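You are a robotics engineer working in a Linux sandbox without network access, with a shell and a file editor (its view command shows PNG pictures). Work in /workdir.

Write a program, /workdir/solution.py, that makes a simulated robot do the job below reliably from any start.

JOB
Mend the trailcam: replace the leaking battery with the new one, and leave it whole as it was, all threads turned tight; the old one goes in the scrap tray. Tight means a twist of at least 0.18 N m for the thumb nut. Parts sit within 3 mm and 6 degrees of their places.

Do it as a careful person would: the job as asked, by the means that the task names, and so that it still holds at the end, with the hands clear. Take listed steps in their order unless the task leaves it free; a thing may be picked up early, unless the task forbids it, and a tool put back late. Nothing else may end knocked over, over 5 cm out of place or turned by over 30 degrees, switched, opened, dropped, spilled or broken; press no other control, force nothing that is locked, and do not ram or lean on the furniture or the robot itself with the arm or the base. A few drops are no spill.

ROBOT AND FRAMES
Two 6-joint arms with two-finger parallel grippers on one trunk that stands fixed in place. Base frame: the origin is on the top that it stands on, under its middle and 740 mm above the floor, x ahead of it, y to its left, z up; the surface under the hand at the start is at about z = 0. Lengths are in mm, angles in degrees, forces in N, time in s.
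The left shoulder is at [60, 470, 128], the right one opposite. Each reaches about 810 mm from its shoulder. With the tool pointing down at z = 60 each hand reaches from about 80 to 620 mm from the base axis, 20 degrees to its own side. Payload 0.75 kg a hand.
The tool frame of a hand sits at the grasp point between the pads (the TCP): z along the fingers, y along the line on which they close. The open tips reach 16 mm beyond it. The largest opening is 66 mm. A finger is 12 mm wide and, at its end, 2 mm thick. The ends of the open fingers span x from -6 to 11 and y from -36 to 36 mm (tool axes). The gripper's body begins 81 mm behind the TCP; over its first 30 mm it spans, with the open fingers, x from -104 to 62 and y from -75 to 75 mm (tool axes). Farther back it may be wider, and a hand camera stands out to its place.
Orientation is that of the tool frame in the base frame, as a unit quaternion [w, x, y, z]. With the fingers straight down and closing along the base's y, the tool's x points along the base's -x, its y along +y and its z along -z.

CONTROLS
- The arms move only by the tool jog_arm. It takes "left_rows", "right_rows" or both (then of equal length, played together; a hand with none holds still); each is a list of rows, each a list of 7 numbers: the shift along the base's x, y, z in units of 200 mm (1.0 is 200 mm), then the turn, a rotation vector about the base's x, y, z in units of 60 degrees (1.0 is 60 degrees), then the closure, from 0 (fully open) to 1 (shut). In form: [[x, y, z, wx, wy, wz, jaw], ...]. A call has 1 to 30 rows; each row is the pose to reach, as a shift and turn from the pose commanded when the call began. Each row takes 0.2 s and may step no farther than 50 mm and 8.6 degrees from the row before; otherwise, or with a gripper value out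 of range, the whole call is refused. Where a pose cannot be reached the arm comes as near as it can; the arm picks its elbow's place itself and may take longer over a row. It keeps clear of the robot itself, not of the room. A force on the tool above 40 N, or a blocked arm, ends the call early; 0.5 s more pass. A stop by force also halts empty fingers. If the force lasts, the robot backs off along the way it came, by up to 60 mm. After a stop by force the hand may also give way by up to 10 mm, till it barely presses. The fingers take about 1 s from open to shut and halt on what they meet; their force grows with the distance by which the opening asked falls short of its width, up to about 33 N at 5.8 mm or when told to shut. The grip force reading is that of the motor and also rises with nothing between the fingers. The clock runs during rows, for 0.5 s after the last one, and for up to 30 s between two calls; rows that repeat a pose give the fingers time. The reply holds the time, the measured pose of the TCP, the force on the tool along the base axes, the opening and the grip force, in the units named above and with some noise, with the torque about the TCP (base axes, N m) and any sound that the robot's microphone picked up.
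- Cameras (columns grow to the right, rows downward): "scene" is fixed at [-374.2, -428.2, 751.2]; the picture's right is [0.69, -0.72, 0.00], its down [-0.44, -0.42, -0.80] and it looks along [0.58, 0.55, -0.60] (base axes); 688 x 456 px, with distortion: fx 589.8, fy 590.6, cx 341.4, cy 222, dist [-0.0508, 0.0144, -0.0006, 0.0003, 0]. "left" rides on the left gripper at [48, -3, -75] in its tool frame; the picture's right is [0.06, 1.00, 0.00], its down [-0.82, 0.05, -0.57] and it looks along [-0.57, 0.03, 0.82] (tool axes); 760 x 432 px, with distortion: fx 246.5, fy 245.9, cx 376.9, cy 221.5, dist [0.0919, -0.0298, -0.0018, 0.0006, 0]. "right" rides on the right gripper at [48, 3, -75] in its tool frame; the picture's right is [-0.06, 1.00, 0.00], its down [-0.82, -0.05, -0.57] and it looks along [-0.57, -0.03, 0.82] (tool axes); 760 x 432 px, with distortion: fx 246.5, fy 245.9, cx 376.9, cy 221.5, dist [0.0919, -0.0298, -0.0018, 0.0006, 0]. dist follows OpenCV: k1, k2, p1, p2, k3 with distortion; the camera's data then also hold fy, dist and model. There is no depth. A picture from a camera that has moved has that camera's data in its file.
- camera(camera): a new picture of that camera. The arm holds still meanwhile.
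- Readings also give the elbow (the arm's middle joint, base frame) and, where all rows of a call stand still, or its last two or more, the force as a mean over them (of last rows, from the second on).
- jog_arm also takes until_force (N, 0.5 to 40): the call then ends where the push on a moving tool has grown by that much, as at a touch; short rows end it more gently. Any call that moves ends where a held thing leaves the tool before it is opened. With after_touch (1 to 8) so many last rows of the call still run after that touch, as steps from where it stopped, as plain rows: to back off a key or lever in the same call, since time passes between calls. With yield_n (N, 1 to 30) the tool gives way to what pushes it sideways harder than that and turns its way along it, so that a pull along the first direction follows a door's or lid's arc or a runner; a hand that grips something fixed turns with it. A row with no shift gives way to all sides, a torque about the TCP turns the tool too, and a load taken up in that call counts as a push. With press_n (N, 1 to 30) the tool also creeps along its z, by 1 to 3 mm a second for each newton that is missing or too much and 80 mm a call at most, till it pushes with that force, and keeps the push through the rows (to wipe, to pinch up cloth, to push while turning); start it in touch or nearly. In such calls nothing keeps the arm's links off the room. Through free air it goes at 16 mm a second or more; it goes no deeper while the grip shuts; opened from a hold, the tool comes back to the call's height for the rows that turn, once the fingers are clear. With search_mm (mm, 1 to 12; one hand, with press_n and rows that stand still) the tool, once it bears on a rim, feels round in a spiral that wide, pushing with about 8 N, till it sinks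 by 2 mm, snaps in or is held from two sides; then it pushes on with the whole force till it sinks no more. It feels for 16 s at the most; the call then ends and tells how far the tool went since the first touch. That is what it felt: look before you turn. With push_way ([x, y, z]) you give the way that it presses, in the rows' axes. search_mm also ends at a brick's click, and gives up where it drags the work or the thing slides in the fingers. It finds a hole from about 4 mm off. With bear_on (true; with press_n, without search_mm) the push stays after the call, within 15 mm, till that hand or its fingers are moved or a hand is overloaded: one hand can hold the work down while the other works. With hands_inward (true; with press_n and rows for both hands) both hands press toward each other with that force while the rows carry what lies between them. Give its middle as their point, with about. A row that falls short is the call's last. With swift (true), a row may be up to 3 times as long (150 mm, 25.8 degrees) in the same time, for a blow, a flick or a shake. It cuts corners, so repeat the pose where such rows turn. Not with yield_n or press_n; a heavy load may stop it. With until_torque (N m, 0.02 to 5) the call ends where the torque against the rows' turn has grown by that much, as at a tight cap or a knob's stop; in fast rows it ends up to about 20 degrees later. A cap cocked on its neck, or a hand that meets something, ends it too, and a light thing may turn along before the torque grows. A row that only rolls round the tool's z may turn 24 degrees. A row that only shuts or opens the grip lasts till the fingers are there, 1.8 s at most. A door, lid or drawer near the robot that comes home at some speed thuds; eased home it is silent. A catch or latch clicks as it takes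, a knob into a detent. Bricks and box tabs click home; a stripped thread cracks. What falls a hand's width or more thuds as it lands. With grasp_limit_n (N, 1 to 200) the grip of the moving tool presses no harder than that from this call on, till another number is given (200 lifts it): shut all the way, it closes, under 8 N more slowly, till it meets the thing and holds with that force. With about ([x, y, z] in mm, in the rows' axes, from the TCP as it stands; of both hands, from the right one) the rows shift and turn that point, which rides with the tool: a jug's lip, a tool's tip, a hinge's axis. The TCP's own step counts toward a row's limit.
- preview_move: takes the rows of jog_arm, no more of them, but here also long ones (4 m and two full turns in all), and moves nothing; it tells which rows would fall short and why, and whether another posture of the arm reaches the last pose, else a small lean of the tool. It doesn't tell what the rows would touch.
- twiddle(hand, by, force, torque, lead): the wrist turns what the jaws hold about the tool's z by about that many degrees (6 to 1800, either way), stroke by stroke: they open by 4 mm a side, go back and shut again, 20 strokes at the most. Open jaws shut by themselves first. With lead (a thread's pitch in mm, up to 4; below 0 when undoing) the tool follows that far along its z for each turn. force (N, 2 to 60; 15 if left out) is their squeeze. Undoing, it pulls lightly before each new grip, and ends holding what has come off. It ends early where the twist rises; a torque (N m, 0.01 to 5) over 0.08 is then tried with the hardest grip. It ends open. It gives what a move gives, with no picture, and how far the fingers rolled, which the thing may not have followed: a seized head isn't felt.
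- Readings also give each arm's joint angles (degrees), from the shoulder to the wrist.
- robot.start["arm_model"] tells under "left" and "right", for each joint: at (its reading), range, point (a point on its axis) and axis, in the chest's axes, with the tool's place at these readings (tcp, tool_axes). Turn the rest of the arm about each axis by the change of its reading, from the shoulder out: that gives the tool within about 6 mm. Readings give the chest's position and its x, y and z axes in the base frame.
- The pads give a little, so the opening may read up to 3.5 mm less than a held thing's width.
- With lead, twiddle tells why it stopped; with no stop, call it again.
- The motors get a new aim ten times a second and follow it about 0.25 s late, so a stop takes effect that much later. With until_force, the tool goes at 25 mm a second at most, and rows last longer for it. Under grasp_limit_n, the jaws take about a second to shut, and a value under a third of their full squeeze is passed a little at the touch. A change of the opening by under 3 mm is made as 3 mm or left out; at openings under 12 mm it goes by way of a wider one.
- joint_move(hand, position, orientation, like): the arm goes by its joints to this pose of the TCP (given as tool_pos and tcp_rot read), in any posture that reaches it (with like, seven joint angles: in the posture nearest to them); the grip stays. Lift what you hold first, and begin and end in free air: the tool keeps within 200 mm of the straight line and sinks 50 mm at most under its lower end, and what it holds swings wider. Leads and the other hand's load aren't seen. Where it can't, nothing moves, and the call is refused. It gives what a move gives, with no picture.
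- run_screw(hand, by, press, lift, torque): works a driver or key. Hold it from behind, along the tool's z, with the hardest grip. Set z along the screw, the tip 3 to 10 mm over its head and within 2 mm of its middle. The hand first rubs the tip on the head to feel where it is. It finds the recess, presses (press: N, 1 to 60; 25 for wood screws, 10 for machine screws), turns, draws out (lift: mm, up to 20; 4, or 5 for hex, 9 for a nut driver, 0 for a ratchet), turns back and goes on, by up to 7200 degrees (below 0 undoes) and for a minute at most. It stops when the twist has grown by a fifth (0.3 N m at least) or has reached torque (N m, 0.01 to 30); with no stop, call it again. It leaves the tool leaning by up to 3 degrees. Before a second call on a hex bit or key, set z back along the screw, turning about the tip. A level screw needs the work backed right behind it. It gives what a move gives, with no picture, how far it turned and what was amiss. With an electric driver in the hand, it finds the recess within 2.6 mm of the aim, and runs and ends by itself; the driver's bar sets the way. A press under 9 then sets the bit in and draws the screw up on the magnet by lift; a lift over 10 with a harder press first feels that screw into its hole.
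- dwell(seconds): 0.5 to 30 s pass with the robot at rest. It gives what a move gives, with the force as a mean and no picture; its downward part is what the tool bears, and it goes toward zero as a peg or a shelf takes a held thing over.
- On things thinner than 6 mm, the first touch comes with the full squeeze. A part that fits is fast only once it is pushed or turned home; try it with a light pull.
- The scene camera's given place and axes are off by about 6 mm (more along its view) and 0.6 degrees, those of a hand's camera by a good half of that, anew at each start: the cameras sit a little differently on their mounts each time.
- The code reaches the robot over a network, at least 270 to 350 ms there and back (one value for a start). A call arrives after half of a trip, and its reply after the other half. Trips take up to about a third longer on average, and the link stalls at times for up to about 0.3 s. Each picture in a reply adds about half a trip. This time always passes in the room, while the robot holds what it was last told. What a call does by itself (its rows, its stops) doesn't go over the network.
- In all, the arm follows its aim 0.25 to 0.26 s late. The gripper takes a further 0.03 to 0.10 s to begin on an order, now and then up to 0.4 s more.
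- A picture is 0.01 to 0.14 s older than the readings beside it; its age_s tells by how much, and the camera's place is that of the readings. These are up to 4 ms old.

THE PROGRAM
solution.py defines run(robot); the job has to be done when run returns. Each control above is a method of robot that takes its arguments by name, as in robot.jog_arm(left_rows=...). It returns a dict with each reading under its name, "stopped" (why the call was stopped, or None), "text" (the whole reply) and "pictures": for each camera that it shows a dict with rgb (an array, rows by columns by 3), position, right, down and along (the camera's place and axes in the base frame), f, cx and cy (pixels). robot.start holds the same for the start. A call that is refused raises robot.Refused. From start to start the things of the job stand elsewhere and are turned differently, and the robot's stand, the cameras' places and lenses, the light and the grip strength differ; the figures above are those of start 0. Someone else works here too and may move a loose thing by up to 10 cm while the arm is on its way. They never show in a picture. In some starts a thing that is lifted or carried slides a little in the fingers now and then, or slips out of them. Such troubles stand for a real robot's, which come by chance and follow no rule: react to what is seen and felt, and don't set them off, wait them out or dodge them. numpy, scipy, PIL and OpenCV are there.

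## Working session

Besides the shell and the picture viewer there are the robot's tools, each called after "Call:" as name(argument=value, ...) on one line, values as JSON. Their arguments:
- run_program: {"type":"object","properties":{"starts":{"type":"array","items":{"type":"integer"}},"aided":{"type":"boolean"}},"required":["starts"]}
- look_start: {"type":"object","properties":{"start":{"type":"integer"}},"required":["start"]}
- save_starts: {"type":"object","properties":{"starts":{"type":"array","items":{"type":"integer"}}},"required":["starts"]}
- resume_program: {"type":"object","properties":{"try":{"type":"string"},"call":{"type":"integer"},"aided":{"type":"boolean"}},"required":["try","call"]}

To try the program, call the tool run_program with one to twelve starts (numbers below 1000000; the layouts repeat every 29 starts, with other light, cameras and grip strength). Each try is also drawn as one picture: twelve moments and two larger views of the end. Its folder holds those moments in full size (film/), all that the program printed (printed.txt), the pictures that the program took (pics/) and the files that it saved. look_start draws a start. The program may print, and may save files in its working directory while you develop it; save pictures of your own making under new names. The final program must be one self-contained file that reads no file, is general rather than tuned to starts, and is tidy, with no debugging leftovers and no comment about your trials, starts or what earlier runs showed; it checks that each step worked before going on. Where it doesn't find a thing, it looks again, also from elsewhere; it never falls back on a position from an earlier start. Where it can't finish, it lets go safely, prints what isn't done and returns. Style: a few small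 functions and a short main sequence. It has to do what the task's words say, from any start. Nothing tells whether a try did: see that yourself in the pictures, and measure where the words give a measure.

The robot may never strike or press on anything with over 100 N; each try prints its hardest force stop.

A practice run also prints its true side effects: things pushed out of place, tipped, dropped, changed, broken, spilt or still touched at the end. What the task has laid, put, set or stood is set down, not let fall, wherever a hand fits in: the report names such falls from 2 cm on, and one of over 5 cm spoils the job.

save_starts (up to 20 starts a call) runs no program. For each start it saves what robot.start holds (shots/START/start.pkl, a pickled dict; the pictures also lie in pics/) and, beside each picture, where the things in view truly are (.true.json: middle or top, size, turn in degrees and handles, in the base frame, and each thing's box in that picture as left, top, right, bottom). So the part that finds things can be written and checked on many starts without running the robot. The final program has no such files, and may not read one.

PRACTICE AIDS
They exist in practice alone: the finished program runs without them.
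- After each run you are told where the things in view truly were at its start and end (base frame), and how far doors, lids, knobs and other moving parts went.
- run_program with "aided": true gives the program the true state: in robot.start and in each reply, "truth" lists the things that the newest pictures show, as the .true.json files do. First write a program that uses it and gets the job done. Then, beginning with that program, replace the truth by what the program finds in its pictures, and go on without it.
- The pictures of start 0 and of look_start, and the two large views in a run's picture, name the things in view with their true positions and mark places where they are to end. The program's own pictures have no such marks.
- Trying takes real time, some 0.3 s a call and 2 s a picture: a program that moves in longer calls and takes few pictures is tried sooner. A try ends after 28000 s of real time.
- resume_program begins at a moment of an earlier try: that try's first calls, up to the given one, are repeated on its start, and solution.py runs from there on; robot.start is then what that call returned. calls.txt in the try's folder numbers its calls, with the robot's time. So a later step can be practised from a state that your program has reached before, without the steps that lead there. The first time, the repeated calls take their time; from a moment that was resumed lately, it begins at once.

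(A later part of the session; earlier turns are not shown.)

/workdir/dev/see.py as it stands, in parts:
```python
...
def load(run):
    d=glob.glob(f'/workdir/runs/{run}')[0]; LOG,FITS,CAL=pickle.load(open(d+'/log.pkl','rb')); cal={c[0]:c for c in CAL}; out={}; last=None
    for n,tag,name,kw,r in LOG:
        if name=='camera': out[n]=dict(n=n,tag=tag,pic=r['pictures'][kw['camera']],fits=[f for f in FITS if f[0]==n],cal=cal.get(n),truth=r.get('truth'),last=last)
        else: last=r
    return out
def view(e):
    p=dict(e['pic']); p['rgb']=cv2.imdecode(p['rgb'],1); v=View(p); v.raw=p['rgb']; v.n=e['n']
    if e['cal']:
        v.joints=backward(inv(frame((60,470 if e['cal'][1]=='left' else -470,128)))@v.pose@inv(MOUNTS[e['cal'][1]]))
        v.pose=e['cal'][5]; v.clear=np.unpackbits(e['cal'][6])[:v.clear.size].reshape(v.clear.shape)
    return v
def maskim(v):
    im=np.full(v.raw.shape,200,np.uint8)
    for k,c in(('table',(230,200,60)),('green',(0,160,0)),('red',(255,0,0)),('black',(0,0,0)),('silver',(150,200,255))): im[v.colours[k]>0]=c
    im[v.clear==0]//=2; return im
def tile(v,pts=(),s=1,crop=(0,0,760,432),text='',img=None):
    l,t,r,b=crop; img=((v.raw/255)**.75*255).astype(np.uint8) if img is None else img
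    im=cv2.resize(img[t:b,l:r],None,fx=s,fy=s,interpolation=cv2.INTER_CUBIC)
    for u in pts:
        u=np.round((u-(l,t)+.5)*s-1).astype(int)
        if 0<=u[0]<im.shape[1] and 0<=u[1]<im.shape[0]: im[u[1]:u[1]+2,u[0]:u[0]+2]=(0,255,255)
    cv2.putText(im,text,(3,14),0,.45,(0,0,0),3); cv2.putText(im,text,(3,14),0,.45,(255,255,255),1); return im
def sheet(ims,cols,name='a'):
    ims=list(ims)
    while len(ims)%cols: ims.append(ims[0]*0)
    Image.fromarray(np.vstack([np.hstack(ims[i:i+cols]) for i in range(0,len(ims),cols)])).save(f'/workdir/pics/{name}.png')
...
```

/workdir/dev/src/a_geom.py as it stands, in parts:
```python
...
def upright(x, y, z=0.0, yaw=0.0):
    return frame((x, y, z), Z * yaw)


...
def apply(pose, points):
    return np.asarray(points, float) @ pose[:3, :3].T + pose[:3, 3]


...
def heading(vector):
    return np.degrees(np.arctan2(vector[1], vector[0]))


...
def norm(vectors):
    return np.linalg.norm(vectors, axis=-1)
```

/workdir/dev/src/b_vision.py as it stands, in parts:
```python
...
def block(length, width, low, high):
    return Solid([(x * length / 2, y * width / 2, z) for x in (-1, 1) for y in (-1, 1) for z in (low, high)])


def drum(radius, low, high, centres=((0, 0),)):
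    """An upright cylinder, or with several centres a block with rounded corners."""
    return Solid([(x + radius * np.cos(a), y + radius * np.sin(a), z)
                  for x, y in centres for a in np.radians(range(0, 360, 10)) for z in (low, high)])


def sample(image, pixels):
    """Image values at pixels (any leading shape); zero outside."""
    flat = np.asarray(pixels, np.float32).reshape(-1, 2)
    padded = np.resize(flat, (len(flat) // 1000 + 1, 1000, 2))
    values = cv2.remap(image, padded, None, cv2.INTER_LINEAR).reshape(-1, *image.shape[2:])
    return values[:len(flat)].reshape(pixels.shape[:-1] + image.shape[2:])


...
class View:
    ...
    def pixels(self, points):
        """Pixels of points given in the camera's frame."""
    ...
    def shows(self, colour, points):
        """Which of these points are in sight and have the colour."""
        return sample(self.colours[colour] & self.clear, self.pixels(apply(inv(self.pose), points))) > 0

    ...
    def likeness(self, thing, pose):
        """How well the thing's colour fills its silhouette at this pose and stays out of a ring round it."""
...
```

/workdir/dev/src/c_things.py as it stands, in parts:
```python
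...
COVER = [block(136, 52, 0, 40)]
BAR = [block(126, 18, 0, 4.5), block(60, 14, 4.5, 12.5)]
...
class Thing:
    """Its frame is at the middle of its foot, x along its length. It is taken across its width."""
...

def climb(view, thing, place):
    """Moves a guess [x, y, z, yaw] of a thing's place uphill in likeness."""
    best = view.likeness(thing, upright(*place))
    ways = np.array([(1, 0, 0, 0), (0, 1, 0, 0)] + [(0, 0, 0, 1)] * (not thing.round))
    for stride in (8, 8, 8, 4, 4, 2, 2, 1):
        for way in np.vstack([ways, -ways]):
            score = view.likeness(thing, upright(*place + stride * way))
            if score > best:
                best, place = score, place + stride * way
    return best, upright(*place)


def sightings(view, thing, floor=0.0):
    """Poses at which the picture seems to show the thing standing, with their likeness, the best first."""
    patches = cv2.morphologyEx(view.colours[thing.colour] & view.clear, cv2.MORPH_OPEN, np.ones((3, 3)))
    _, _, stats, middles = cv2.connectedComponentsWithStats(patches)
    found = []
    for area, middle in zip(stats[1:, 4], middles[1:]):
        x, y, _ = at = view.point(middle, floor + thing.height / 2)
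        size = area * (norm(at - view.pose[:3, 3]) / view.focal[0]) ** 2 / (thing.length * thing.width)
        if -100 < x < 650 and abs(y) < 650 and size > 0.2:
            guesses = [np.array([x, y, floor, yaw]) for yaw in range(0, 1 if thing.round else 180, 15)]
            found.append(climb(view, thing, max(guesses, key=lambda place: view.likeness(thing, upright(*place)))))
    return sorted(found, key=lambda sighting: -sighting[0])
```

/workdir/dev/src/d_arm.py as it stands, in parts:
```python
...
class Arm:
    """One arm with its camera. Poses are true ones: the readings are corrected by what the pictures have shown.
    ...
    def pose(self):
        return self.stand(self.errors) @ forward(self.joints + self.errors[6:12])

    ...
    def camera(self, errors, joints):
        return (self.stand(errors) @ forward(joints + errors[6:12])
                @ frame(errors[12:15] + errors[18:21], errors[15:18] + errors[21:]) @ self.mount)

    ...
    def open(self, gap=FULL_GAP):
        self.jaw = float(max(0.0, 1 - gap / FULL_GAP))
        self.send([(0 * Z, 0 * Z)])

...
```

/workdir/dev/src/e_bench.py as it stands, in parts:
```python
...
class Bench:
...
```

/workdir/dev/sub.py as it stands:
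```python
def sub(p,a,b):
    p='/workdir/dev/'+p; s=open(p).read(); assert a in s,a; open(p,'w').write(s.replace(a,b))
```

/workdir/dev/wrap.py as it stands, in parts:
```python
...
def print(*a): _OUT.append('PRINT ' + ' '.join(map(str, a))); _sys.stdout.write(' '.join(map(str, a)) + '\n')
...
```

```bash
cd /workdir/dev; cat > slides.py <<'E'
"""lists true events: slides in the hand, things that moved while not held"""
import sys,glob,pickle,numpy as np
np.set_printoptions(precision=1,suppress=True)
for d in sorted(sum([glob.glob(f'/workdir/runs/{a}') for a in sys.argv[1:]],[])):
    LOG=pickle.load(open(d+'/log.pkl','rb'))[0]; last=None; known={}; ev=[]; held_since={}
    for n,tag,name,kw,r in LOG:
        tr=[t for t in r.get('truth') or [] if 'centre' in t]
        if r.get('stopped') and 'torque grew' not in r['stopped']: ev.append(f"{n} {tag} STOP {r['stopped'][:90]}")
        for k in r:
            if 'sound' in k or 'hear' in k: ev.append(f'{n} {tag} {k} {r[k]}')
        cur=None
        for s in('left','right'):
            p=np.array(r[s+'_tool_pos'])
            if r[s+'_grip_force']>10 and r[s+'_finger_gap']>5 and tr:
                t=min(tr,key=lambda t:np.linalg.norm(t['centre']-p+(0,0,15)))
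                cur=(t['name'],t['centre']-p,t['tilt'],p)
        if cur and last and cur[0]==last[0]:
            dd=cur[1]-last[1]; mv=np.linalg.norm(cur[3]-last[3])
            if abs(dd[2])>1.9+.012*mv or abs(cur[2]-last[2])>2: ev.append(f'{n} {tag} slide {cur[0]} {dd} tilt {last[2]}->{cur[2]} z {cur[3][2]}')
        last=cur
        for t in tr:
            if t['name'] in('battery','thumb nut'): continue
            c=np.array(t['centre']); k=known.get(t['name'])
            if k is not None and np.linalg.norm(c-k[0])>6 and not(cur and cur[0]==t['name']): ev.append(f"{n} {tag} moved {t['name']} {k[0]} (seen {k[1]}) -> {c} tilt {t['tilt']}")
            known[t['name']]=c,n
    print(d[14:],*ev,sep='\n   ')
E
python3 slides.py '01[12]_*'; grep -v "^ *# \(move\|settle\)" ../runs/012_start1/out.txt | awk '/sightings cover/{f=1} /sightings thumb/{f=0} f' | grep -v "/move" | sed "s/ *T ('top cover', //" | cut -c1-120 | awk '/^\x27/{printf "%s ", $0; next} {print}' | sed 's/\.0,/,/g' | head -14; grep cpu ../runs/012*/out.txt; du -sh ../runs
```

```text
      # sightings cover 0.71 [132. 193.] 109; 0.19 [387. 249.] 2
389 pick_up/look PICTURE left
      # fit share 0.93 n 211 x [-5.48  0.99 -0.97  0.08  0.14 -0.22]
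390 pick_up/reach_down/open t=767.7 l p=[42.7, 182, 64.7] j7=6.8 F=[-0.9, -4.4, -0.7] Tz=-0.03 gap=65.7/0.1 
394 pick_up/look PICTURE left
395 pick_up/close_on/shut t=775.7 l p=[43.1, 177.2, 33.2] j7=6.8 F=[-0.1, 0.8, 0.1] Tz=-0.05 gap=50.8/32.6 
'[48, 184, 20.0]', -90, 0) '[47, 183, 80.0]', -90, 0) 397 pick_up/check_hold/look PICTURE left
      # fit share 0.84 n 159 x [-0.31  0.61  0.98  0.31 -0.08  0.12]
'[46, 180, 213.0]', -90, 0) '[291, 120, 214.0]', -90, 0) '[291, 120, 207.0]', -90, 0) 401 insert/check_hold/look PICTURE left
'[291, 120, 208.0]', -90, 0)       # fit share 0.99 n 160 x [ 0.07 -0.03 -0.09  0.09  0.09 -0.08]
'[291, 120, 201.0]', -90, 0) '[291, 120, 202.0]', -90, 0) '[290, 121, 202.0]', -90, 0) '[289, 121, 202.0]', -90, 0) '[290, 120, 200.0]', -90, 0) '[290, 120, 198.0]', -90, 0) '[290, 121, 195.0]', -90, 0) '[290, 121, 192.0]', -90, 0) '[290, 121, 186.0]', -90, 0) '[290, 121, 181.0]', -90, 0) '[289, 122, 177.0]', -90, 0) '[290, 121, 172.0]', -90, 0) '[290, 121, 169.0]', -90, 0) '[290, 121, 163.0]', -90, 0) '[289, 121, 160.0]', -90, 0) '[290, 121, 154.0]', -90, 0) '[289, 121, 150.0]', -90, 0) '[290, 121, 149.0]', -90, 0)       # lower left 4.6
427 insert/look PICTURE left
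'[290, 121, 203.0]', -90, 0) '[291, 121, 203.0]', -90, 1) '[291, 120, 203.0]', -90, 0) '[291, 120, 200.0]', -90, 0) '[291, 120, 196.0]', -90, 0) '[292, 119, 194.0]', -90, 1) '[292, 119, 192.0]', -90, 0) '[291, 120, 189.0]', -90, 0) '[291, 120, 184.0]', -90, 0) '[291, 121, 180.0]', -90, 0) '[291, 120, 174.0]', -90, 0) '[291, 121, 168.0]', -90, 0) '[291, 121, 162.0]', -90, 0) '[290, 121, 156.0]', -90, 0) '[291, 120, 150.0]', -90, 0) '[292, 120, 149.0]', -90, 1) '[291, 120, 149.0]', -90, 1)       # lower left 4.6
447 insert/look PICTURE left
../runs/012_start1/out.txt:cpu 10.7
../runs/012_start2/out.txt:cpu 7.4
../runs/012_start3/out.txt:cpu 8.1
../runs/012_start4/out.txt:cpu 9.3
../runs/012_start5/out.txt:cpu 7.6
../runs/012_start7/out.txt:cpu 11.2
803M	../runsTraceback (most recent call last):
  File "/workdir/dev/slides.py", line 13, in <module>
    p=np.array(r[s+'_tool_pos'])
               ~^^^^^^^^^^^^^^^
KeyError: 'left_tool_pos'
```

View /workdir/runs/012_start1/film.png

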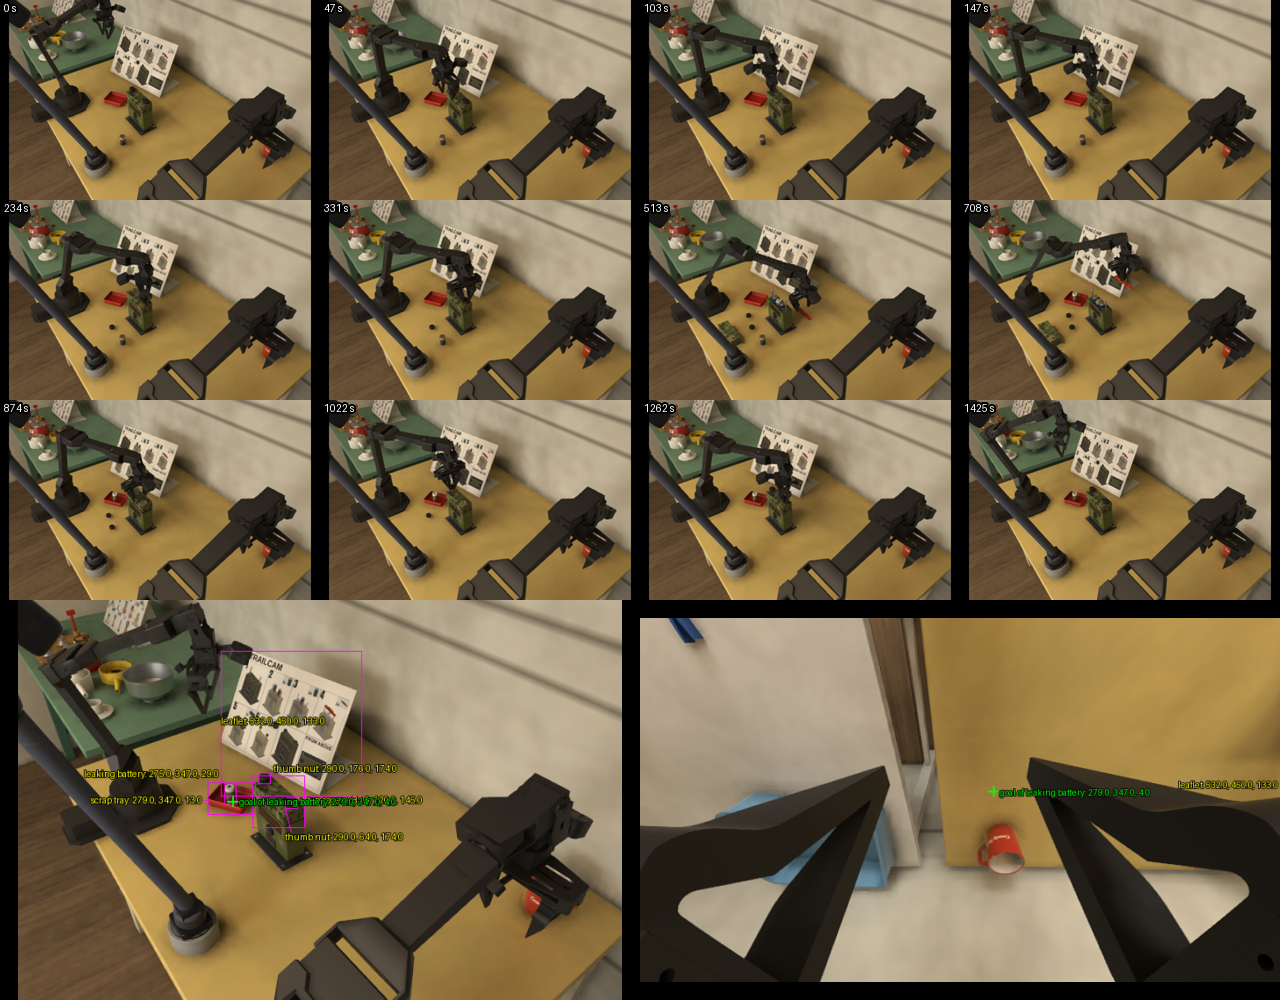

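```bash
cd /workdir/dev; sed -i "s/^        cur=None/        if 'left_tool_pos' not in r: continue\n        cur=None/" slides.py; python3 slides.py '01[12]_*'; df -h /workdir | tail -1; du -sh ../runs/012_start1/*
```

```text
011_start2
   199 take_out/move moved top cover [241.  69. 151.] (seen 198) -> [241.  70. 158.] tilt 0
011_start4
   197 take_out/move moved top cover [240.  70. 150.] (seen 196) -> [240.  70. 157.] tilt 0
   337 let_go/move STOP stopped in row 4 (left hand): the force on the tool passed its limit at 47 N (the readings
012_start1
   421 insert/lower/move moved top cover [289. 121. 160.] (seen 420) -> [290. 121. 154.] tilt 0
   441 insert/lower/move moved top cover [291. 121. 162.] (seen 440) -> [290. 121. 156.] tilt 0
012_start2
   204 take_out/move moved top cover [239.  70. 150.] (seen 203) -> [240.  71. 158.] tilt 0
012_start3
   355 pick_up/move STOP stopped in row 6 (left hand): the held thing left the tool; the commanded pose is now the 
012_start4
   401 pick_up/travel/move moved top cover [273. 383.  20.] (seen 400) -> [292. 462.  20.] tilt 0
012_start5
   295 insert/travel/move slide new battery [-1.5 -0.3 -3.7] tilt 1->1 z 246.2
012_start7
/dev/vda        252G  2.4G   79G   3% /
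16K	../runs/012_start1/calls.txt
3.1M	../runs/012_start1/film
1.3M	../runs/012_start1/film.png
40M	../runs/012_start1/log.pkl
148K	../runs/012_start1/out.txt
37M	../runs/012_start1/pics
0	../runs/012_start1/printed.txt
48K	../runs/012_start1/solution.py
```

```bash
cd /workdir/runs; grep "^\(399\|40[0-3]\) " 012_start4/out.txt | cut -c1-120; for s in 1 2 3 4 5 7; do echo -n "$s: "; grep "lower left" 012_start$s/out.txt | head -5| sed 's/.*left//' | tr '\n' ' '; grep -A3 "take_out/move" 012_start$s/out.txt | grep -o "press -[0-9]*" | tr '\n' ' '; grep -c "unscrew/close_on" 012_start$s/out.txt; done; cd ../dev; python3 - <<'E'
import pickle
s=pickle.load(open('/workdir/shots/4/start.pkl','rb'))
m=s['arm_model']['left']; print([j['range'] for j in m['joints']] if 'joints' in m else m)
E
cat > bare.py <<'E'
from see import *
ims=[]
for run in sys.argv[1:]:
    E=load(run); bare=np.zeros(len(Bench.CELLS),bool)
    last=[e for e in E.values() if 'survey' not in e['tag'] and e['cal']][0]
    class R: start={}
    arm=Arm(R,'left'); arm.errors,arm.mount=last['cal'][2],last['cal'][4]
    for e in E.values():
        if 'survey' in e['tag'] and e['cal']:
            v=view(e); v.pose=arm.camera(arm.errors,v.joints); bare|=v.shows('table',Bench.CELLS)
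    im=np.uint8(bare).reshape(Bench.GRID.shape[:2]).T[::-1,::-1]*200
    im=cv2.cvtColor(cv2.resize(im,None,fx=2.5,fy=2.5,interpolation=0),8)
    for r in(220,450,550): cv2.circle(im,(int((600-470)/2.4),int((700-60)/2.4)),int(r/2.4),(255,0,0))
    cv2.putText(im,run,(300,20),0,.6,(0,0,255),2); ims.append(im)
sheet(ims,3)
E
python3 bare.py 012_start{1,2,3,4,5,7}
```

```text
399 pick_up/travel/move t=823.8 l p=[239.1, 247.4, 211.5] j7=-21.0 F=[4.9, -8.1, 3.5] Tz=0.04 gap=65.8/0.1 
400 pick_up/travel/move t=828.2 l p=[273.5, 385.9, 208.4] j7=-110.3 F=[-3.8, 1.3, -0.8] Tz=0.01 gap=65.8/0.1 
401 pick_up/travel/move t=830.6 l p=[274.5, 384.6, 98.1] j7=-110.5 F=[0.8, -0.7, -4.8] Tz=-0.02 gap=65.8/0.1 
402 pick_up/look PICTURE left
403 pick_up/look_round/travel/move t=833.4 l p=[276.8, 384.1, 208.3] j7=-110.2 F=[-0.9, 0.9, -0.7] Tz=0.0 gap=65.8/0.2 
1:  -0.9  -1.4  0.1  0.5  -2.2 press -4 press -4 press -4 press -12 16
2:  -0.3  -0.2  0.9  0.3  -1.1 press -4 press -12 press -4 press -12 press -4 press -12 press -20 16
3:  -0.1  0.4  0.5  2.3  -0.9 press -4 press -4 press -4 press -12 16
4:  -1.2  1.6  2.1  -0.9  1.2 press -4 press -4 press -4 16
5:  1.0  1.5  0.7  2.6  0.9 press -4 press -4 press -4 16
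7:  -0.5  -0.5  0.9  0.9  0.7 press -4 press -4 press -12 press -4 16
{'at': [10.75, -12.3, 0.01, 83.02, -0.03, 110.03, 10.76], 'range': [[-175.0, 175.0], [-104.0, 70.0], [0.0, 0.0], [2.0, 178.0], [-175.0, 175.0], [-105.0, 126.0], [-175.0, 175.0]], 'point': [[60.0, 470.0, -48.0], [60.0, 470.0, 0.0], [60.0, 470.0, 0.0], [54.4, 471.1, 305.8], [239.8, 435.8, 371.9], [332.6, 418.2, 404.9], [331.2, 418.5, 300.2]], 'axis': [[0.0, 0.0, -1.0], [0.1866, 0.9824, 0.0], [0.0, 0.0, 0.0], [0.1866, 0.9824, 0.0], [-0.9273, 0.1761, -0.3302], [0.1864, 0.9825, 0.0005], [0.0128, -0.003, 0.9999]], 'slides': [False, False, False, False, False, False, False], 'tcp': [330.1, 418.8, 205.2], 'tool_axes': [[-0.9999, -0.0011, 0.012], [-0.0011, 1.0, 0.003], [-0.012, 0.003, -0.9999]]}
```

View /workdir/pics/a.png

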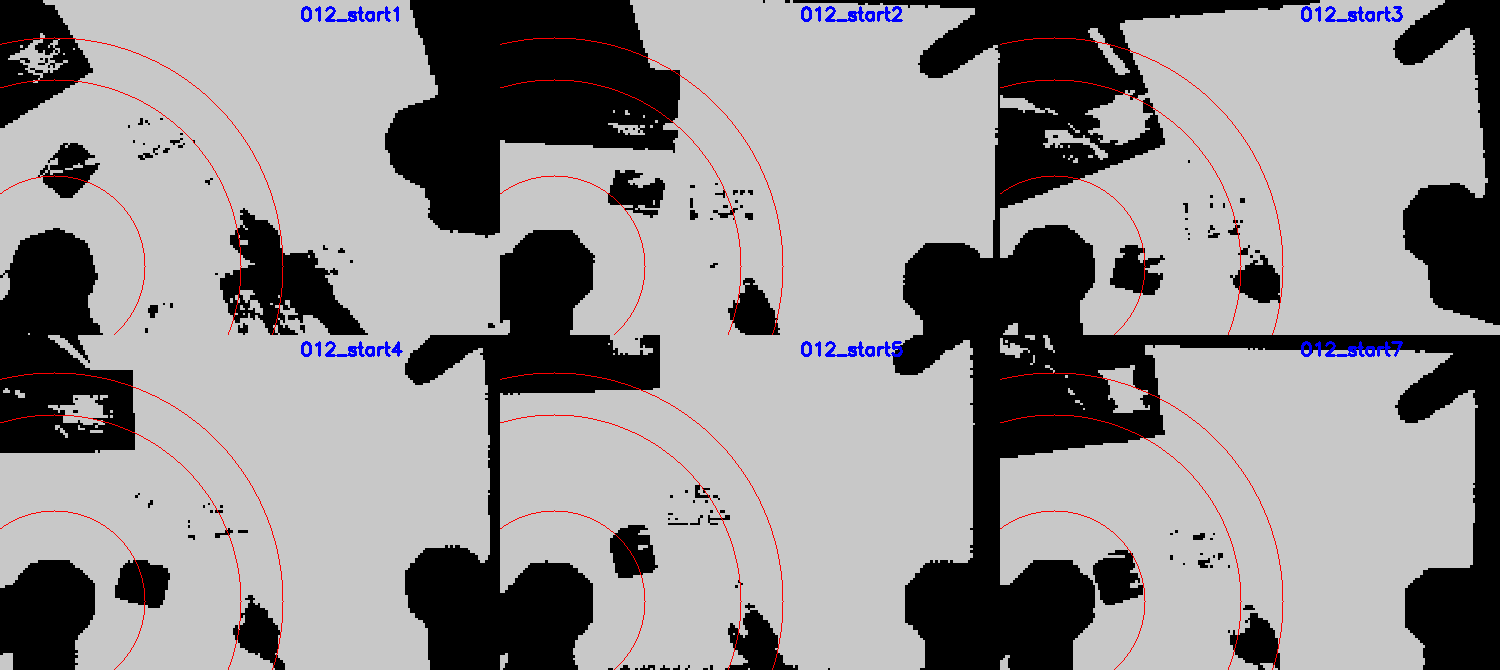

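```bash
cd /workdir/runs; for s in 1 2 3 7; do echo == $s; grep -A13 "take_out/close_on.*gap=24" 012_start$s/out.txt | sed -e 's/dq \[[^]]*\]//' | cut -c1-130; done;  grep -m1 -B16 "insert/look" 012_start1/out.txt | sed -e 's/dq \[[^]]*\]//' | cut -c1-130
```

```text
== 1
262 take_out/close_on/shut t=540.0 l p=[288.0, 117.2, 147.5] j7=-29.7 F=[-0.8, 2.5, 0.4] Tz=0.0 gap=24.8/33.3 
      T ('leaking battery', '[289.0, 120.0, 122.0]', -90.0, 0)
263 take_out/look PICTURE left
264 take_out/move t=542.2 l p=[289.0, 116.5, 150.8] j7=-29.7 F=[2.0, -2.8, -1.4] Tz=0.03 gap=24.8/32.6 
      T ('leaking battery', '[291.0, 119.0, 125.0]', -90.0, 0)
      # move to [381.8 208.1 153. ] err [ 1.1 -0.3  0.3]  press -4
265 take_out/move t=543.8 l p=[288.7, 116.8, 154.3] j7=-29.6 F=[1.1, -1.9, -5.0] Tz=-0.02 gap=24.8/33.0 
      T ('leaking battery', '[291.0, 119.0, 129.0]', -90.0, 1)
      # move to [381.8 208.1 153. ] err [ 0.7 -0.1  3.8]  press -12
266 take_out/move t=545.6 l p=[287.6, 117.5, 158.8] j7=-29.6 F=[-2.8, 2.9, -4.3] Tz=-0.02 gap=24.8/32.9 
      T ('leaking battery', '[289.0, 120.0, 133.0]', -90.0, 0)
      # move to [381.8 208.1 162. ] err [-0.6  0.2 -0.7]  press 0
267 take_out/move t=548.0 l p=[288.1, 117.0, 170.7] j7=-29.6 F=[-0.6, 1.0, -3.6] Tz=-0.02 gap=24.8/33.4 
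      T ('leaking battery', '[290.0, 120.0, 145.0]', -90.0, 0)
== 2
274 take_out/close_on/shut t=560.8 l p=[232.7, 61.0, 145.1] j7=-25.5 F=[1.2, -1.4, 0.8] Tz=0.03 gap=24.7/31.2 
275 take_out/look PICTURE left
276 take_out/move t=562.9 l p=[232.3, 60.9, 147.4] j7=-25.5 F=[-2.9, 8.2, -5.6] Tz=-0.02 gap=24.7/31.2 
      T ('leaking battery', '[240.0, 70.0, 125.0]', -90.0, 0)
      # move to [218.2  65.6 152.8] err [-0.4 -0.1 -0.7]  press -4
277 take_out/move t=564.5 l p=[233.0, 60.3, 149.1] j7=-25.5 F=[3.5, -6.3, -2.0] Tz=-0.02 gap=24.7/30.7 
      T ('leaking battery', '[241.0, 69.0, 126.0]', -90.0, 0)
      # move to [218.2  65.6 152.8] err [ 0.3 -0.7  1. ]  press -12
278 take_out/move t=566.1 l p=[233.0, 60.3, 150.8] j7=-25.6 F=[0.0, 0.1, -8.1] Tz=-0.01 gap=24.7/30.8 
      T ('leaking battery', '[241.0, 69.0, 127.0]', -90.0, 0)
      # move to [218.2  65.6 152.8] err [ 0.3 -0.6  2.6]  press -20
279 take_out/move t=568.2 l p=[233.0, 60.7, 156.1] j7=-25.6 F=[2.9, -6.8, 1.9] Tz=0.01 gap=24.7/31.4 
      T ('leaking battery', '[241.0, 70.0, 133.0]', -90.0, 0)
      # move to [218.2  65.6 161.8] err [ 0.4 -0.2 -1. ]  press 0
== 3
267 take_out/close_on/shut t=550.3 l p=[137.7, 65.2, 149.8] j7=-9.7 F=[0.6, -3.3, 0.9] Tz=-0.02 gap=24.8/33.0 
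268 take_out/look PICTURE left
269 take_out/move t=552.4 l p=[137.7, 65.2, 152.5] j7=-9.7 F=[-0.5, -0.4, -2.6] Tz=-0.01 gap=24.8/32.9 
      T ('leaking battery', '[140.0, 70.0, 125.0]', -90.0, 0)
      # move to [178.9  79.1 153.3] err [-0.  -0.  -0.3]  press -4
270 take_out/move t=554.0 l p=[138.0, 65.0, 154.4] j7=-10.0 F=[1.3, -5.4, -3.0] Tz=0.0 gap=24.8/33.2 
      T ('leaking battery', '[140.0, 69.0, 127.0]', -90.0, 0)
      # move to [178.9  79.1 153.3] err [ 0.3 -0.2  1.6]  press -12
271 take_out/move t=556.0 l p=[137.7, 66.0, 160.2] j7=-9.5 F=[-0.9, 6.2, -5.6] Tz=0.0 gap=24.8/32.9 
      T ('leaking battery', '[140.0, 71.0, 133.0]', -90.0, 0)
      # move to [178.9  79.1 162.3] err [-0.2  0.7 -1.6]  press 0
272 take_out/move t=558.4 l p=[137.4, 65.7, 170.8] j7=-9.9 F=[1.3, -8.1, 0.7] Tz=-0.02 gap=24.8/32.2 
      T ('leaking battery', '[140.0, 70.0, 143.0]', -90.0, 0)
      # move to [178.9  79.1 174.3] err [-0.5  0.3 -3. ]  press 0
== 7
262 take_out/close_on/shut t=556.5 l p=[191.3, 121.9, 150.6] j7=-23.5 F=[-0.7, 3.7, 0.2] Tz=0.01 gap=24.7/32.4 
263 take_out/look PICTURE left
264 take_out/move t=558.7 l p=[191.1, 121.4, 154.6] j7=-23.6 F=[2.8, -7.4, -0.4] Tz=-0.05 gap=24.7/33.1 
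      T ('leaking battery', '[190.0, 119.0, 126.0]', -90.0, 0)
      # move to [185.  117.6 155.1] err [-0.2 -0.5  1. ]  press -4
265 take_out/move t=560.7 l p=[191.4, 122.4, 161.3] j7=-23.6 F=[0.8, -2.5, -1.3] Tz=0.0 gap=24.7/33.2 
      T ('leaking battery', '[190.0, 121.0, 133.0]', -90.0, 0)
      # move to [185.  117.6 164.1] err [ 0.   0.5 -1.3]  press 0
266 take_out/move t=563.2 l p=[191.5, 122.4, 173.5] j7=-23.6 F=[0.6, -2.8, 0.8] Tz=0.01 gap=24.7/33.2 
      T ('leaking battery', '[190.0, 120.0, 145.0]', -90.0, 0)
      # move to [185.  117.6 176.1] err [-0.   0.5 -1.1]  press 0
267 take_out/move t=565.6 l p=[191.5, 122.0, 185.4] j7=-23.6 F=[0.4, -2.8, -0.4] Tz=-0.01 gap=24.7/33.1 
      T ('leaking battery', '[190.0, 120.0, 157.0]', -90.0, 0)
      # move to [185.  117.6 188.1] err [-0.1  0.1 -1.1]  press 0
319 insert/lower/move t=645.0 l p=[287.8, 117.0, 150.1] j7=-29.6 F=[-2.8, 4.8, -6.6] Tz=0.01 gap=24.8/32.8 
      T ('new battery', '[289.0, 121.0, 125.0]', -26.0, 0)
      # move to [381.7 208.3 153.1] err [-0.2 -0.4 -0.5]  press 0.0
320 insert/lower/move t=647.0 l p=[287.5, 116.8, 147.0] j7=-29.6 F=[-1.1, 2.6, -5.0] Tz=-0.03 gap=24.8/33.4 
      T ('new battery', '[289.0, 121.0, 122.0]', -26.0, 0)
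      # move to [381.7 208.3 149.6] err [-0.4 -0.7 -0.1]  press 0.0
321 insert/lower/move t=649.1 l p=[287.8, 116.5, 146.9] j7=-29.6 F=[1.8, -3.8, 1.8] Tz=-0.01 gap=24.8/32.9 
      T ('new battery', '[290.0, 120.0, 122.0]', -26.0, 0)
      # move to [381.7 208.3 146.5] err [ 0.  -0.9  2.9]  press 0.0
322 insert/lower/move t=651.1 l p=[287.8, 116.5, 146.9] j7=-29.5 F=[-2.8, 4.7, -0.5] Tz=-0.04 gap=24.8/32.7 
      # move to [381.7 208.3 146.3] err [ 0.  -0.9  3. ]  press 3.3
323 insert/lower/move t=653.1 l p=[287.8, 116.5, 146.9] j7=-29.5 F=[-2.4, 4.0, 2.0] Tz=0.01 gap=24.8/33.1 
      # move to [381.7 208.3 146.3] err [ 0.  -0.9  3. ]  press 6.8
324 insert/lower/move t=655.1 l p=[287.8, 116.5, 146.8] j7=-29.5 F=[-2.1, 1.8, 6.9] Tz=0.01 gap=24.8/32.7 
      # move to [381.7 208.3 146.3] err [ 0.  -0.9  2.9]  press 10.3
      # lower left -1.0
325 insert/look PICTURE left
```

```bash
cd /workdir/dev; mkdir -p old/v1; cp src/*.py old/v1/; cat > leak.py <<'E'
from see import *
for run in ['011_start4']+[f'012_start{s}' for s in(1,2,3,4,5,7)]:
    E=load(run); ns=[n for n in E if 'inspect' in E[n]['tag']][4:6]
    for n in ns:
        e=E[n]; v=view(e); T=e['fits'][-1][3]; g=[]
        for x in(-30,0,30):
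            c=np.log(np.median(sample(v.rgb,v.pixels(apply(T@upright(x,0,97),drum(8,47,48).corners))),0)+6)
            g.append([c@(-.5,1,-.5),c@(-1,1,0),c@(-.7,1,-.3), v.shows('silver',apply(v.pose@T@upright(x,0,97),drum(8,47,48).corners)).mean()])
        print(run,n,*np.array(g).T)
E
python3 leak.py
```

```text
011_start4 254 [0.01 0.08 0.  ] [-0.15 -0.01 -0.14] [-0.06  0.04 -0.05] [1. 1. 1.]
011_start4 256 [0.01 0.08 0.01] [-0.13 -0.01 -0.13] [-0.05  0.05 -0.04] [1. 1. 1.]
012_start1 251 [0.05 0.12 0.05] [-0.09  0.04 -0.08] [-0.01  0.09 -0.  ] [1. 1. 1.]
012_start1 253 [0.05 0.12 0.05] [-0.06  0.04 -0.06] [0.01 0.09 0.01] [1. 1. 1.]
012_start2 263 [0.01 0.1  0.02] [-0.18 -0.03 -0.16] [-0.06  0.04 -0.05] [1. 1. 1.]
012_start2 265 [0.02 0.1  0.02] [-0.15 -0.03 -0.15] [-0.05  0.05 -0.05] [1. 1. 1.]
012_start3 254 [ 0.    0.08 -0.01] [-0.16 -0.03 -0.15] [-0.06  0.04 -0.07] [1. 1. 1.]
012_start3 256 [0.01 0.09 0.01] [-0.16 -0.02 -0.16] [-0.06  0.05 -0.06] [1. 1. 1.]
012_start4 255 [0.01 0.08 0.  ] [-0.15 -0.01 -0.15] [-0.05  0.04 -0.06] [1. 1. 1.]
012_start4 257 [0.02 0.09 0.01] [-0.12 -0.   -0.13] [-0.04  0.05 -0.05] [1. 1. 1.]
012_start5 241 [0.02 0.1  0.01] [-0.15 -0.01 -0.13] [-0.05  0.06 -0.04] [1. 1. 1.]
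012_start5 243 [0.02 0.1  0.02] [-0.13 -0.02 -0.13] [-0.04  0.05 -0.04] [1. 1. 1.]
012_start7 247 [0.01 0.09 0.  ] [-0.12  0.01 -0.11] [-0.04  0.05 -0.04] [1. 1. 1.]
012_start7 249 [0.02 0.09 0.02] [-0.11  0.   -0.11] [-0.03  0.05 -0.03] [1. 1. 1.]
```

```bash
cd /workdir/dev; for f in src/*.py; do cmp $f old/v1/$(basename $f); done; ls
```

```text
bare.py
build.sh
corr.pkl
dat.py
fing.pkl
kin.py
lay.py
leak.py
lib0.py
m1.py
mont.py
old
poses.pkl
see.py
slides.py
src
sub.py
t1.py
t10.py
t11.py
t12.py
t13.py
t14.py
t15.py
t16.py
t17.py
t18.py
t19.py
t2.py
t20.py
t3.py
t4.py
t5.py
t6.py
t7.py
t8.py
t9.py
vis0.py
wrap.py
```

```bash
cd /workdir/dev; grep PICT ../runs/012_start7/out.txt | grep pick_up | tr '\n' ';'; python3 - <<'E'
from see import *
ims=[]
for run,n in(('012_start4',434),('012_start1',389),('012_start7',430),('012_start2',309),('012_start3',345)):
    e=load(run)[n]; v=view(e); c=(130,0,630,330)
    ims+=[tile(v,e['fits'][-1][2] if e['fits'] else (),.8,c,f'{run}:{n}'),tile(v,(),.8,c,'',maskim(v))]
sheet(ims,4)
E
```

```text
291 pick_up/look PICTURE left;293 pick_up/look PICTURE left;299 pick_up/look PICTURE left;302 pick_up/check_hold/look PICTURE left;338 pick_up/look PICTURE left;340 pick_up/look PICTURE left;345 pick_up/look PICTURE left;348 pick_up/check_hold/look PICTURE left;430 pick_up/look PICTURE left;432 pick_up/look PICTURE left;437 pick_up/look PICTURE left;440 pick_up/check_hold/look PICTURE left;483 pick_up/look PICTURE left;487 pick_up/look_round/look PICTURE left;489 pick_up/look_round/look PICTURE left;491 pick_up/look_round/look PICTURE left;493 pick_up/look_round/look PICTURE left;495 pick_up/look_round/look PICTURE left;499 pick_up/look PICTURE left;501 pick_up/look PICTURE left;507 pick_up/look PICTURE left;510 pick_up/check_hold/look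 PICTURE left;604 pick_up/look PICTURE left;606 pick_up/look PICTURE left;612 pick_up/look PICTURE left;615 pick_up/check_hold/look PICTURE left;
```

View /workdir/pics/a.png

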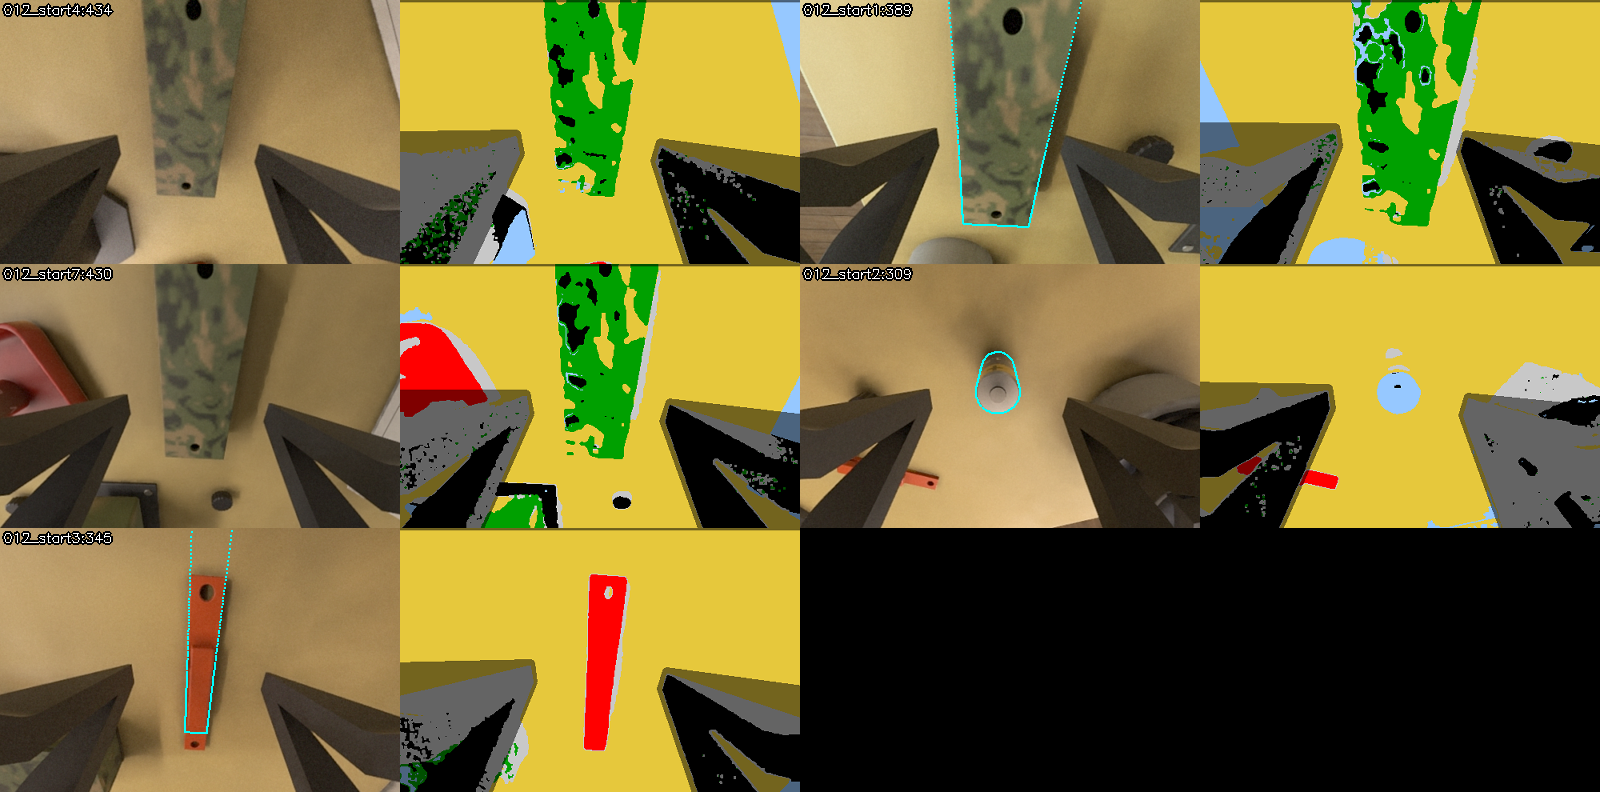

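```bash
cd /workdir/dev; awk '/^479 /,/^500 /' ../runs/012_start7/out.txt | grep "T (\|sightings\|^48[0-3]" | cut -c1-110; python3 - <<'E'
from sub import sub
sub('src/c_things.py','''def climb(view, thing, place):
    """Moves a guess [x, y, z, yaw] of a thing's place uphill in likeness."""
    best = view.likeness(thing, upright(*place))
    ways = np.array([(1, 0, 0, 0), (0, 1, 0, 0)] + [(0, 0, 0, 1)] * (not thing.round))
    for stride in (8, 8, 8, 4, 4, 2, 2, 1):
        for way in np.vstack([ways, -ways]):
            score = view.likeness(thing, upright(*place + stride * way))
            if score > best:
                best, place = score, place + stride * way
    return best, upright(*place)
''','''def climb(view, thing, pose):
    """Moves a guess of a thing's pose uphill in likeness."""
    best = view.likeness(thing, pose)
    ways = np.array([(1, 0, 0, 0), (0, 1, 0, 0)] + [(0, 0, 0, 1)] * (not thing.round))
    for stride in (16, 8, 8, 4, 2, 12, 6, 3, 1.5, 1):
        for way in np.vstack([ways, -ways]):
            score = view.likeness(thing, pose @ upright(*stride * way))
            if score > best:
                best, pose = score, pose @ upright(*stride * way)
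    return best, pose
''')
sub('src/c_things.py','''            guesses = [np.array([x, y, floor, yaw]) for yaw in range(0, 1 if thing.round else 180, 15)]
            found.append(climb(view, thing, max(guesses, key=lambda place: view.likeness(thing, upright(*place)))))
''','''            guesses = [upright(x, y, floor, yaw) for yaw in range(0, 1 if thing.round else 180, 15)]
            found.append(climb(view, thing, max(guesses, key=lambda pose: view.likeness(thing, pose))))
''')
E
cat > s1.py <<'E'
from see import *
import time
cover=Thing('c',COVER,'green'); cam=Thing('t',[block(136,52,0,165)],'green'); bar=Thing('b',BAR,'red')
def show(run,ns,thing):
    E=load(run)
    for n in ns:
        v=view(E[n]); g=v.colours['green'].copy(); o=[]
        for k in((3,7,11) if thing.colour=='green' else(3,)):
            v.colours['green']=cv2.morphologyEx(g,cv2.MORPH_CLOSE,cv2.getStructuringElement(2,(k,k)))
            o.append(' '.join(f'{s:.2f} {p[:2,3].round(0)} {heading(p[:,0]):.0f};' for s,p in sightings(v,thing)[:2]).ljust(48))
        print(run,n,*o)
show('012_start4',[434,438,440,442,444,446],cover); show('012_start7',[430],cover); show('012_start3',[343,345],bar)
for r in(1,2,5):
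    E=load(f'012_start{r}'); show(f'012_start{r}',[n for n in E if 'look_round' in E[n]['tag']][:5],cam)
E
python3 s1.py
```

```text
480 pick_up/travel/move t=968.9 l p=[100.8, 142.0, 212.8] j7=-23.9 F=[1.0, -11.5, 3.5] Tz=-0.02 gap=65.9/0.0 
481 pick_up/travel/move t=972.6 l p=[69.1, 156.1, 211.0] j7=-94.9 F=[0.5, -5.4, 2.2] Tz=0.03 gap=65.9/0.1 
482 pick_up/travel/move t=974.9 l p=[67.8, 157.1, 88.7] j7=-94.6 F=[-0.3, -4.9, 0.3] Tz=0.03 gap=65.9/0.2 
483 pick_up/look PICTURE left
      # sightings thumb nut 0.46 [ 58. 154.] 0; 0.13 [ 46. 382.] 0
      # sightings thumb nut 0.65 [ 63. 155.] 0; 0.32 [524. 407.] 0; 0.32 [151.  96.] 0
      # sightings thumb nut 0.66 [ 64. 155.] 0; 0.56 [185. 108.] 0; 0.46 [568. 238.] 0
      # sightings thumb nut 0.69 [ 61. 152.] 0; 0.40 [152. 130.] 0; 0.23 [ -67. -137.] 0
      # sightings thumb nut 0.65 [ 59. 155.] 0; 0.34 [149. 102.] 0; 0.28 [-55. 487.] 0
      # sightings thumb nut 0.67 [ 62. 157.] 0; 0.43 [150. 163.] 0; 0.25 [-13. 465.] 0
      # sightings thumb nut 0.51 [ 59. 154.] 0; 0.08 [ 42. 382.] 0
012_start4 434 0.56 [289. 466.] 61; 0.13 [430. 410.] 146;       0.57 [289. 466.] 61; 0.14 [427. 412.] 142;       0.80 [296. 471.] 46; 0.18 [474. 355.] 130;      
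012_start4 438 0.70 [295. 470.] 46;                             0.72 [295. 470.] 45;                             0.78 [296. 470.] 47; 0.62 [-12. 507.] -8;       
012_start4 440 0.72 [296. 469.] 46; 0.44 [514. 433.] 28;        0.75 [297. 469.] 45; 0.46 [514. 435.] 36;        0.81 [295. 469.] 47; 0.43 [513. 434.] 33;       
012_start4 442 0.71 [298. 469.] 47; 0.47 [522. 423.] 19;        0.72 [297. 470.] 47; 0.41 [519. 432.] 36;        0.76 [297. 470.] 47; 0.45 [521. 425.] 17;       
012_start4 444 0.70 [299. 469.] 48; 0.54 [252.  62.] 76;        0.71 [298. 469.] 46; 0.56 [256.  78.] 77;        0.79 [298. 468.] 47; 0.52 [257.  78.] 78;       
012_start4 446 0.64 [315. 489.] 45; 0.29 [476. 313.] 68;        0.67 [315. 490.] 46; 0.34 [477. 310.] 65;        0.81 [296. 469.] 47; 0.42 [-45. 446.] 163;      
012_start7 430 0.81 [279. 335.] 89; 0.28 [144.  59.] 15;        0.82 [279. 335.] 89; 0.28 [157.  78.] 2;         0.84 [279. 335.] 90; 0.28 [157.  77.] 1;        
012_start3 343 0.93 [477. 119.] 96; 0.46 [ 577. -360.] 158;    
012_start3 345 0.92 [478. 118.] 96;                            
012_start1 5 0.40 [300. 111.] 40; 0.09 [216. 659.] 147;       0.41 [299. 112.] 43; 0.22 [501. 450.] 51;        0.45 [300. 111.] 41; 0.28 [482. 430.] 54;       
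012_start1 7 0.51 [304. 134.] 129; 0.13 [498. 292.] 15;       0.53 [306. 133.] 131; 0.13 [498. 292.] 15;       0.76 [287. 117.] 92; 0.14 [492. 291.] 15;       
012_start1 9 0.48 [298. 126.] 109; 0.16 [487. 285.] 16;       0.51 [299. 126.] 109; 0.16 [487. 285.] 16;       0.64 [291. 119.] 98; 0.16 [486. 285.] 16;       
012_start1 11 0.41 [284.  97.] 132;                            0.44 [285.  98.] 129;                            0.45 [272.  96.] 132; 0.09 [  24. -342.] 45;    
012_start1 13 0.41 [280. 149.] 82; 0.04 [411. 382.] 61;        0.45 [279. 147.] 80; 0.14 [ 40. 345.] 1;         0.59 [266. 127.] 69; 0.26 [ 35. 357.] 56;       
012_start2 5 0.57 [227.  84.] 90; 0.26 [416. 318.] 45;        0.47 [220.  80.] 109; 0.29 [276. 599.] 50;       0.49 [220.  80.] 111; 0.30 [586. 688.] 60;      
012_start2 7 0.61 [233.  50.] 123; 0.16 [223. 547.] 63;       0.62 [233.  49.] 123; 0.16 [223. 547.] 63;       0.71 [225.  49.] 88; 0.16 [352. 229.] 63;       
012_start2 9 0.46 [234.  48.] 76; 0.11 [343. 201.] 117;       0.63 [224.  49.] 88; 0.12 [336. 211.] 65;        0.65 [225.  49.] 88; 0.12 [341. 199.] 114;      
012_start2 11 0.64 [225.  34.] 86;                             0.66 [225.  33.] 86; 0.09 [251.  95.] 2;         0.73 [227.  52.] 88;                            
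012_start2 13 0.53 [222.  52.] 80; 0.12 [357. 291.] 59;        0.55 [224.  59.] 80; 0.13 [356. 290.] 59;        0.57 [224.  59.] 80; 0.14 [362. 300.] 55;       
012_start5 5 0.44 [283. 134.] 119; 0.36 [322. 678.] -1;       0.46 [284. 134.] 114; 0.24 [315. 650.] 7;        0.61 [280. 131.] 89; 0.37 [325. 680.] 9;        
012_start5 7 0.52 [294. 127.] 130; 0.25 [531. 325.] 22;       0.54 [294. 127.] 130; 0.27 [538. 333.] 19;       0.79 [277. 114.] 90; 0.32 [542. 331.] 30;       
012_start5 9 0.49 [292. 124.] 106; 0.17 [561. 249.] 0;        0.57 [283. 121.] 119; 0.17 [561. 249.] 0;        0.57 [286. 119.] 124; 0.18 [558. 248.] 0;       
012_start5 11 0.48 [271. 109.] 115; 0.07 [ -41. -490.] 60;     0.48 [280. 101.] 140; 0.09 [ -58. -524.] 37;     0.49 [270. 110.] 115; 0.09 [ 10. 350.] -23;     
012_start5 13 0.43 [270. 146.] 96;                             0.47 [276. 143.] 80;                             0.60 [268. 122.] 73;                            
```

```bash
cd /workdir/dev; python3 - <<'E'
from see import *
ims=[]
for run,n in(('012_start7',483),('012_start7',507),('012_start7',604),('012_start1',612),('012_start1',619),('012_start2',307)):
    e=load(run)[n]; v=view(e); c=(310,80,450,220)
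    ims+=[tile(v,(),2.4,c,f'{run}:{n}'),tile(v,(),2.4,c,'',maskim(v))]
sheet(ims,4)
E
```

```text
(no output)
```

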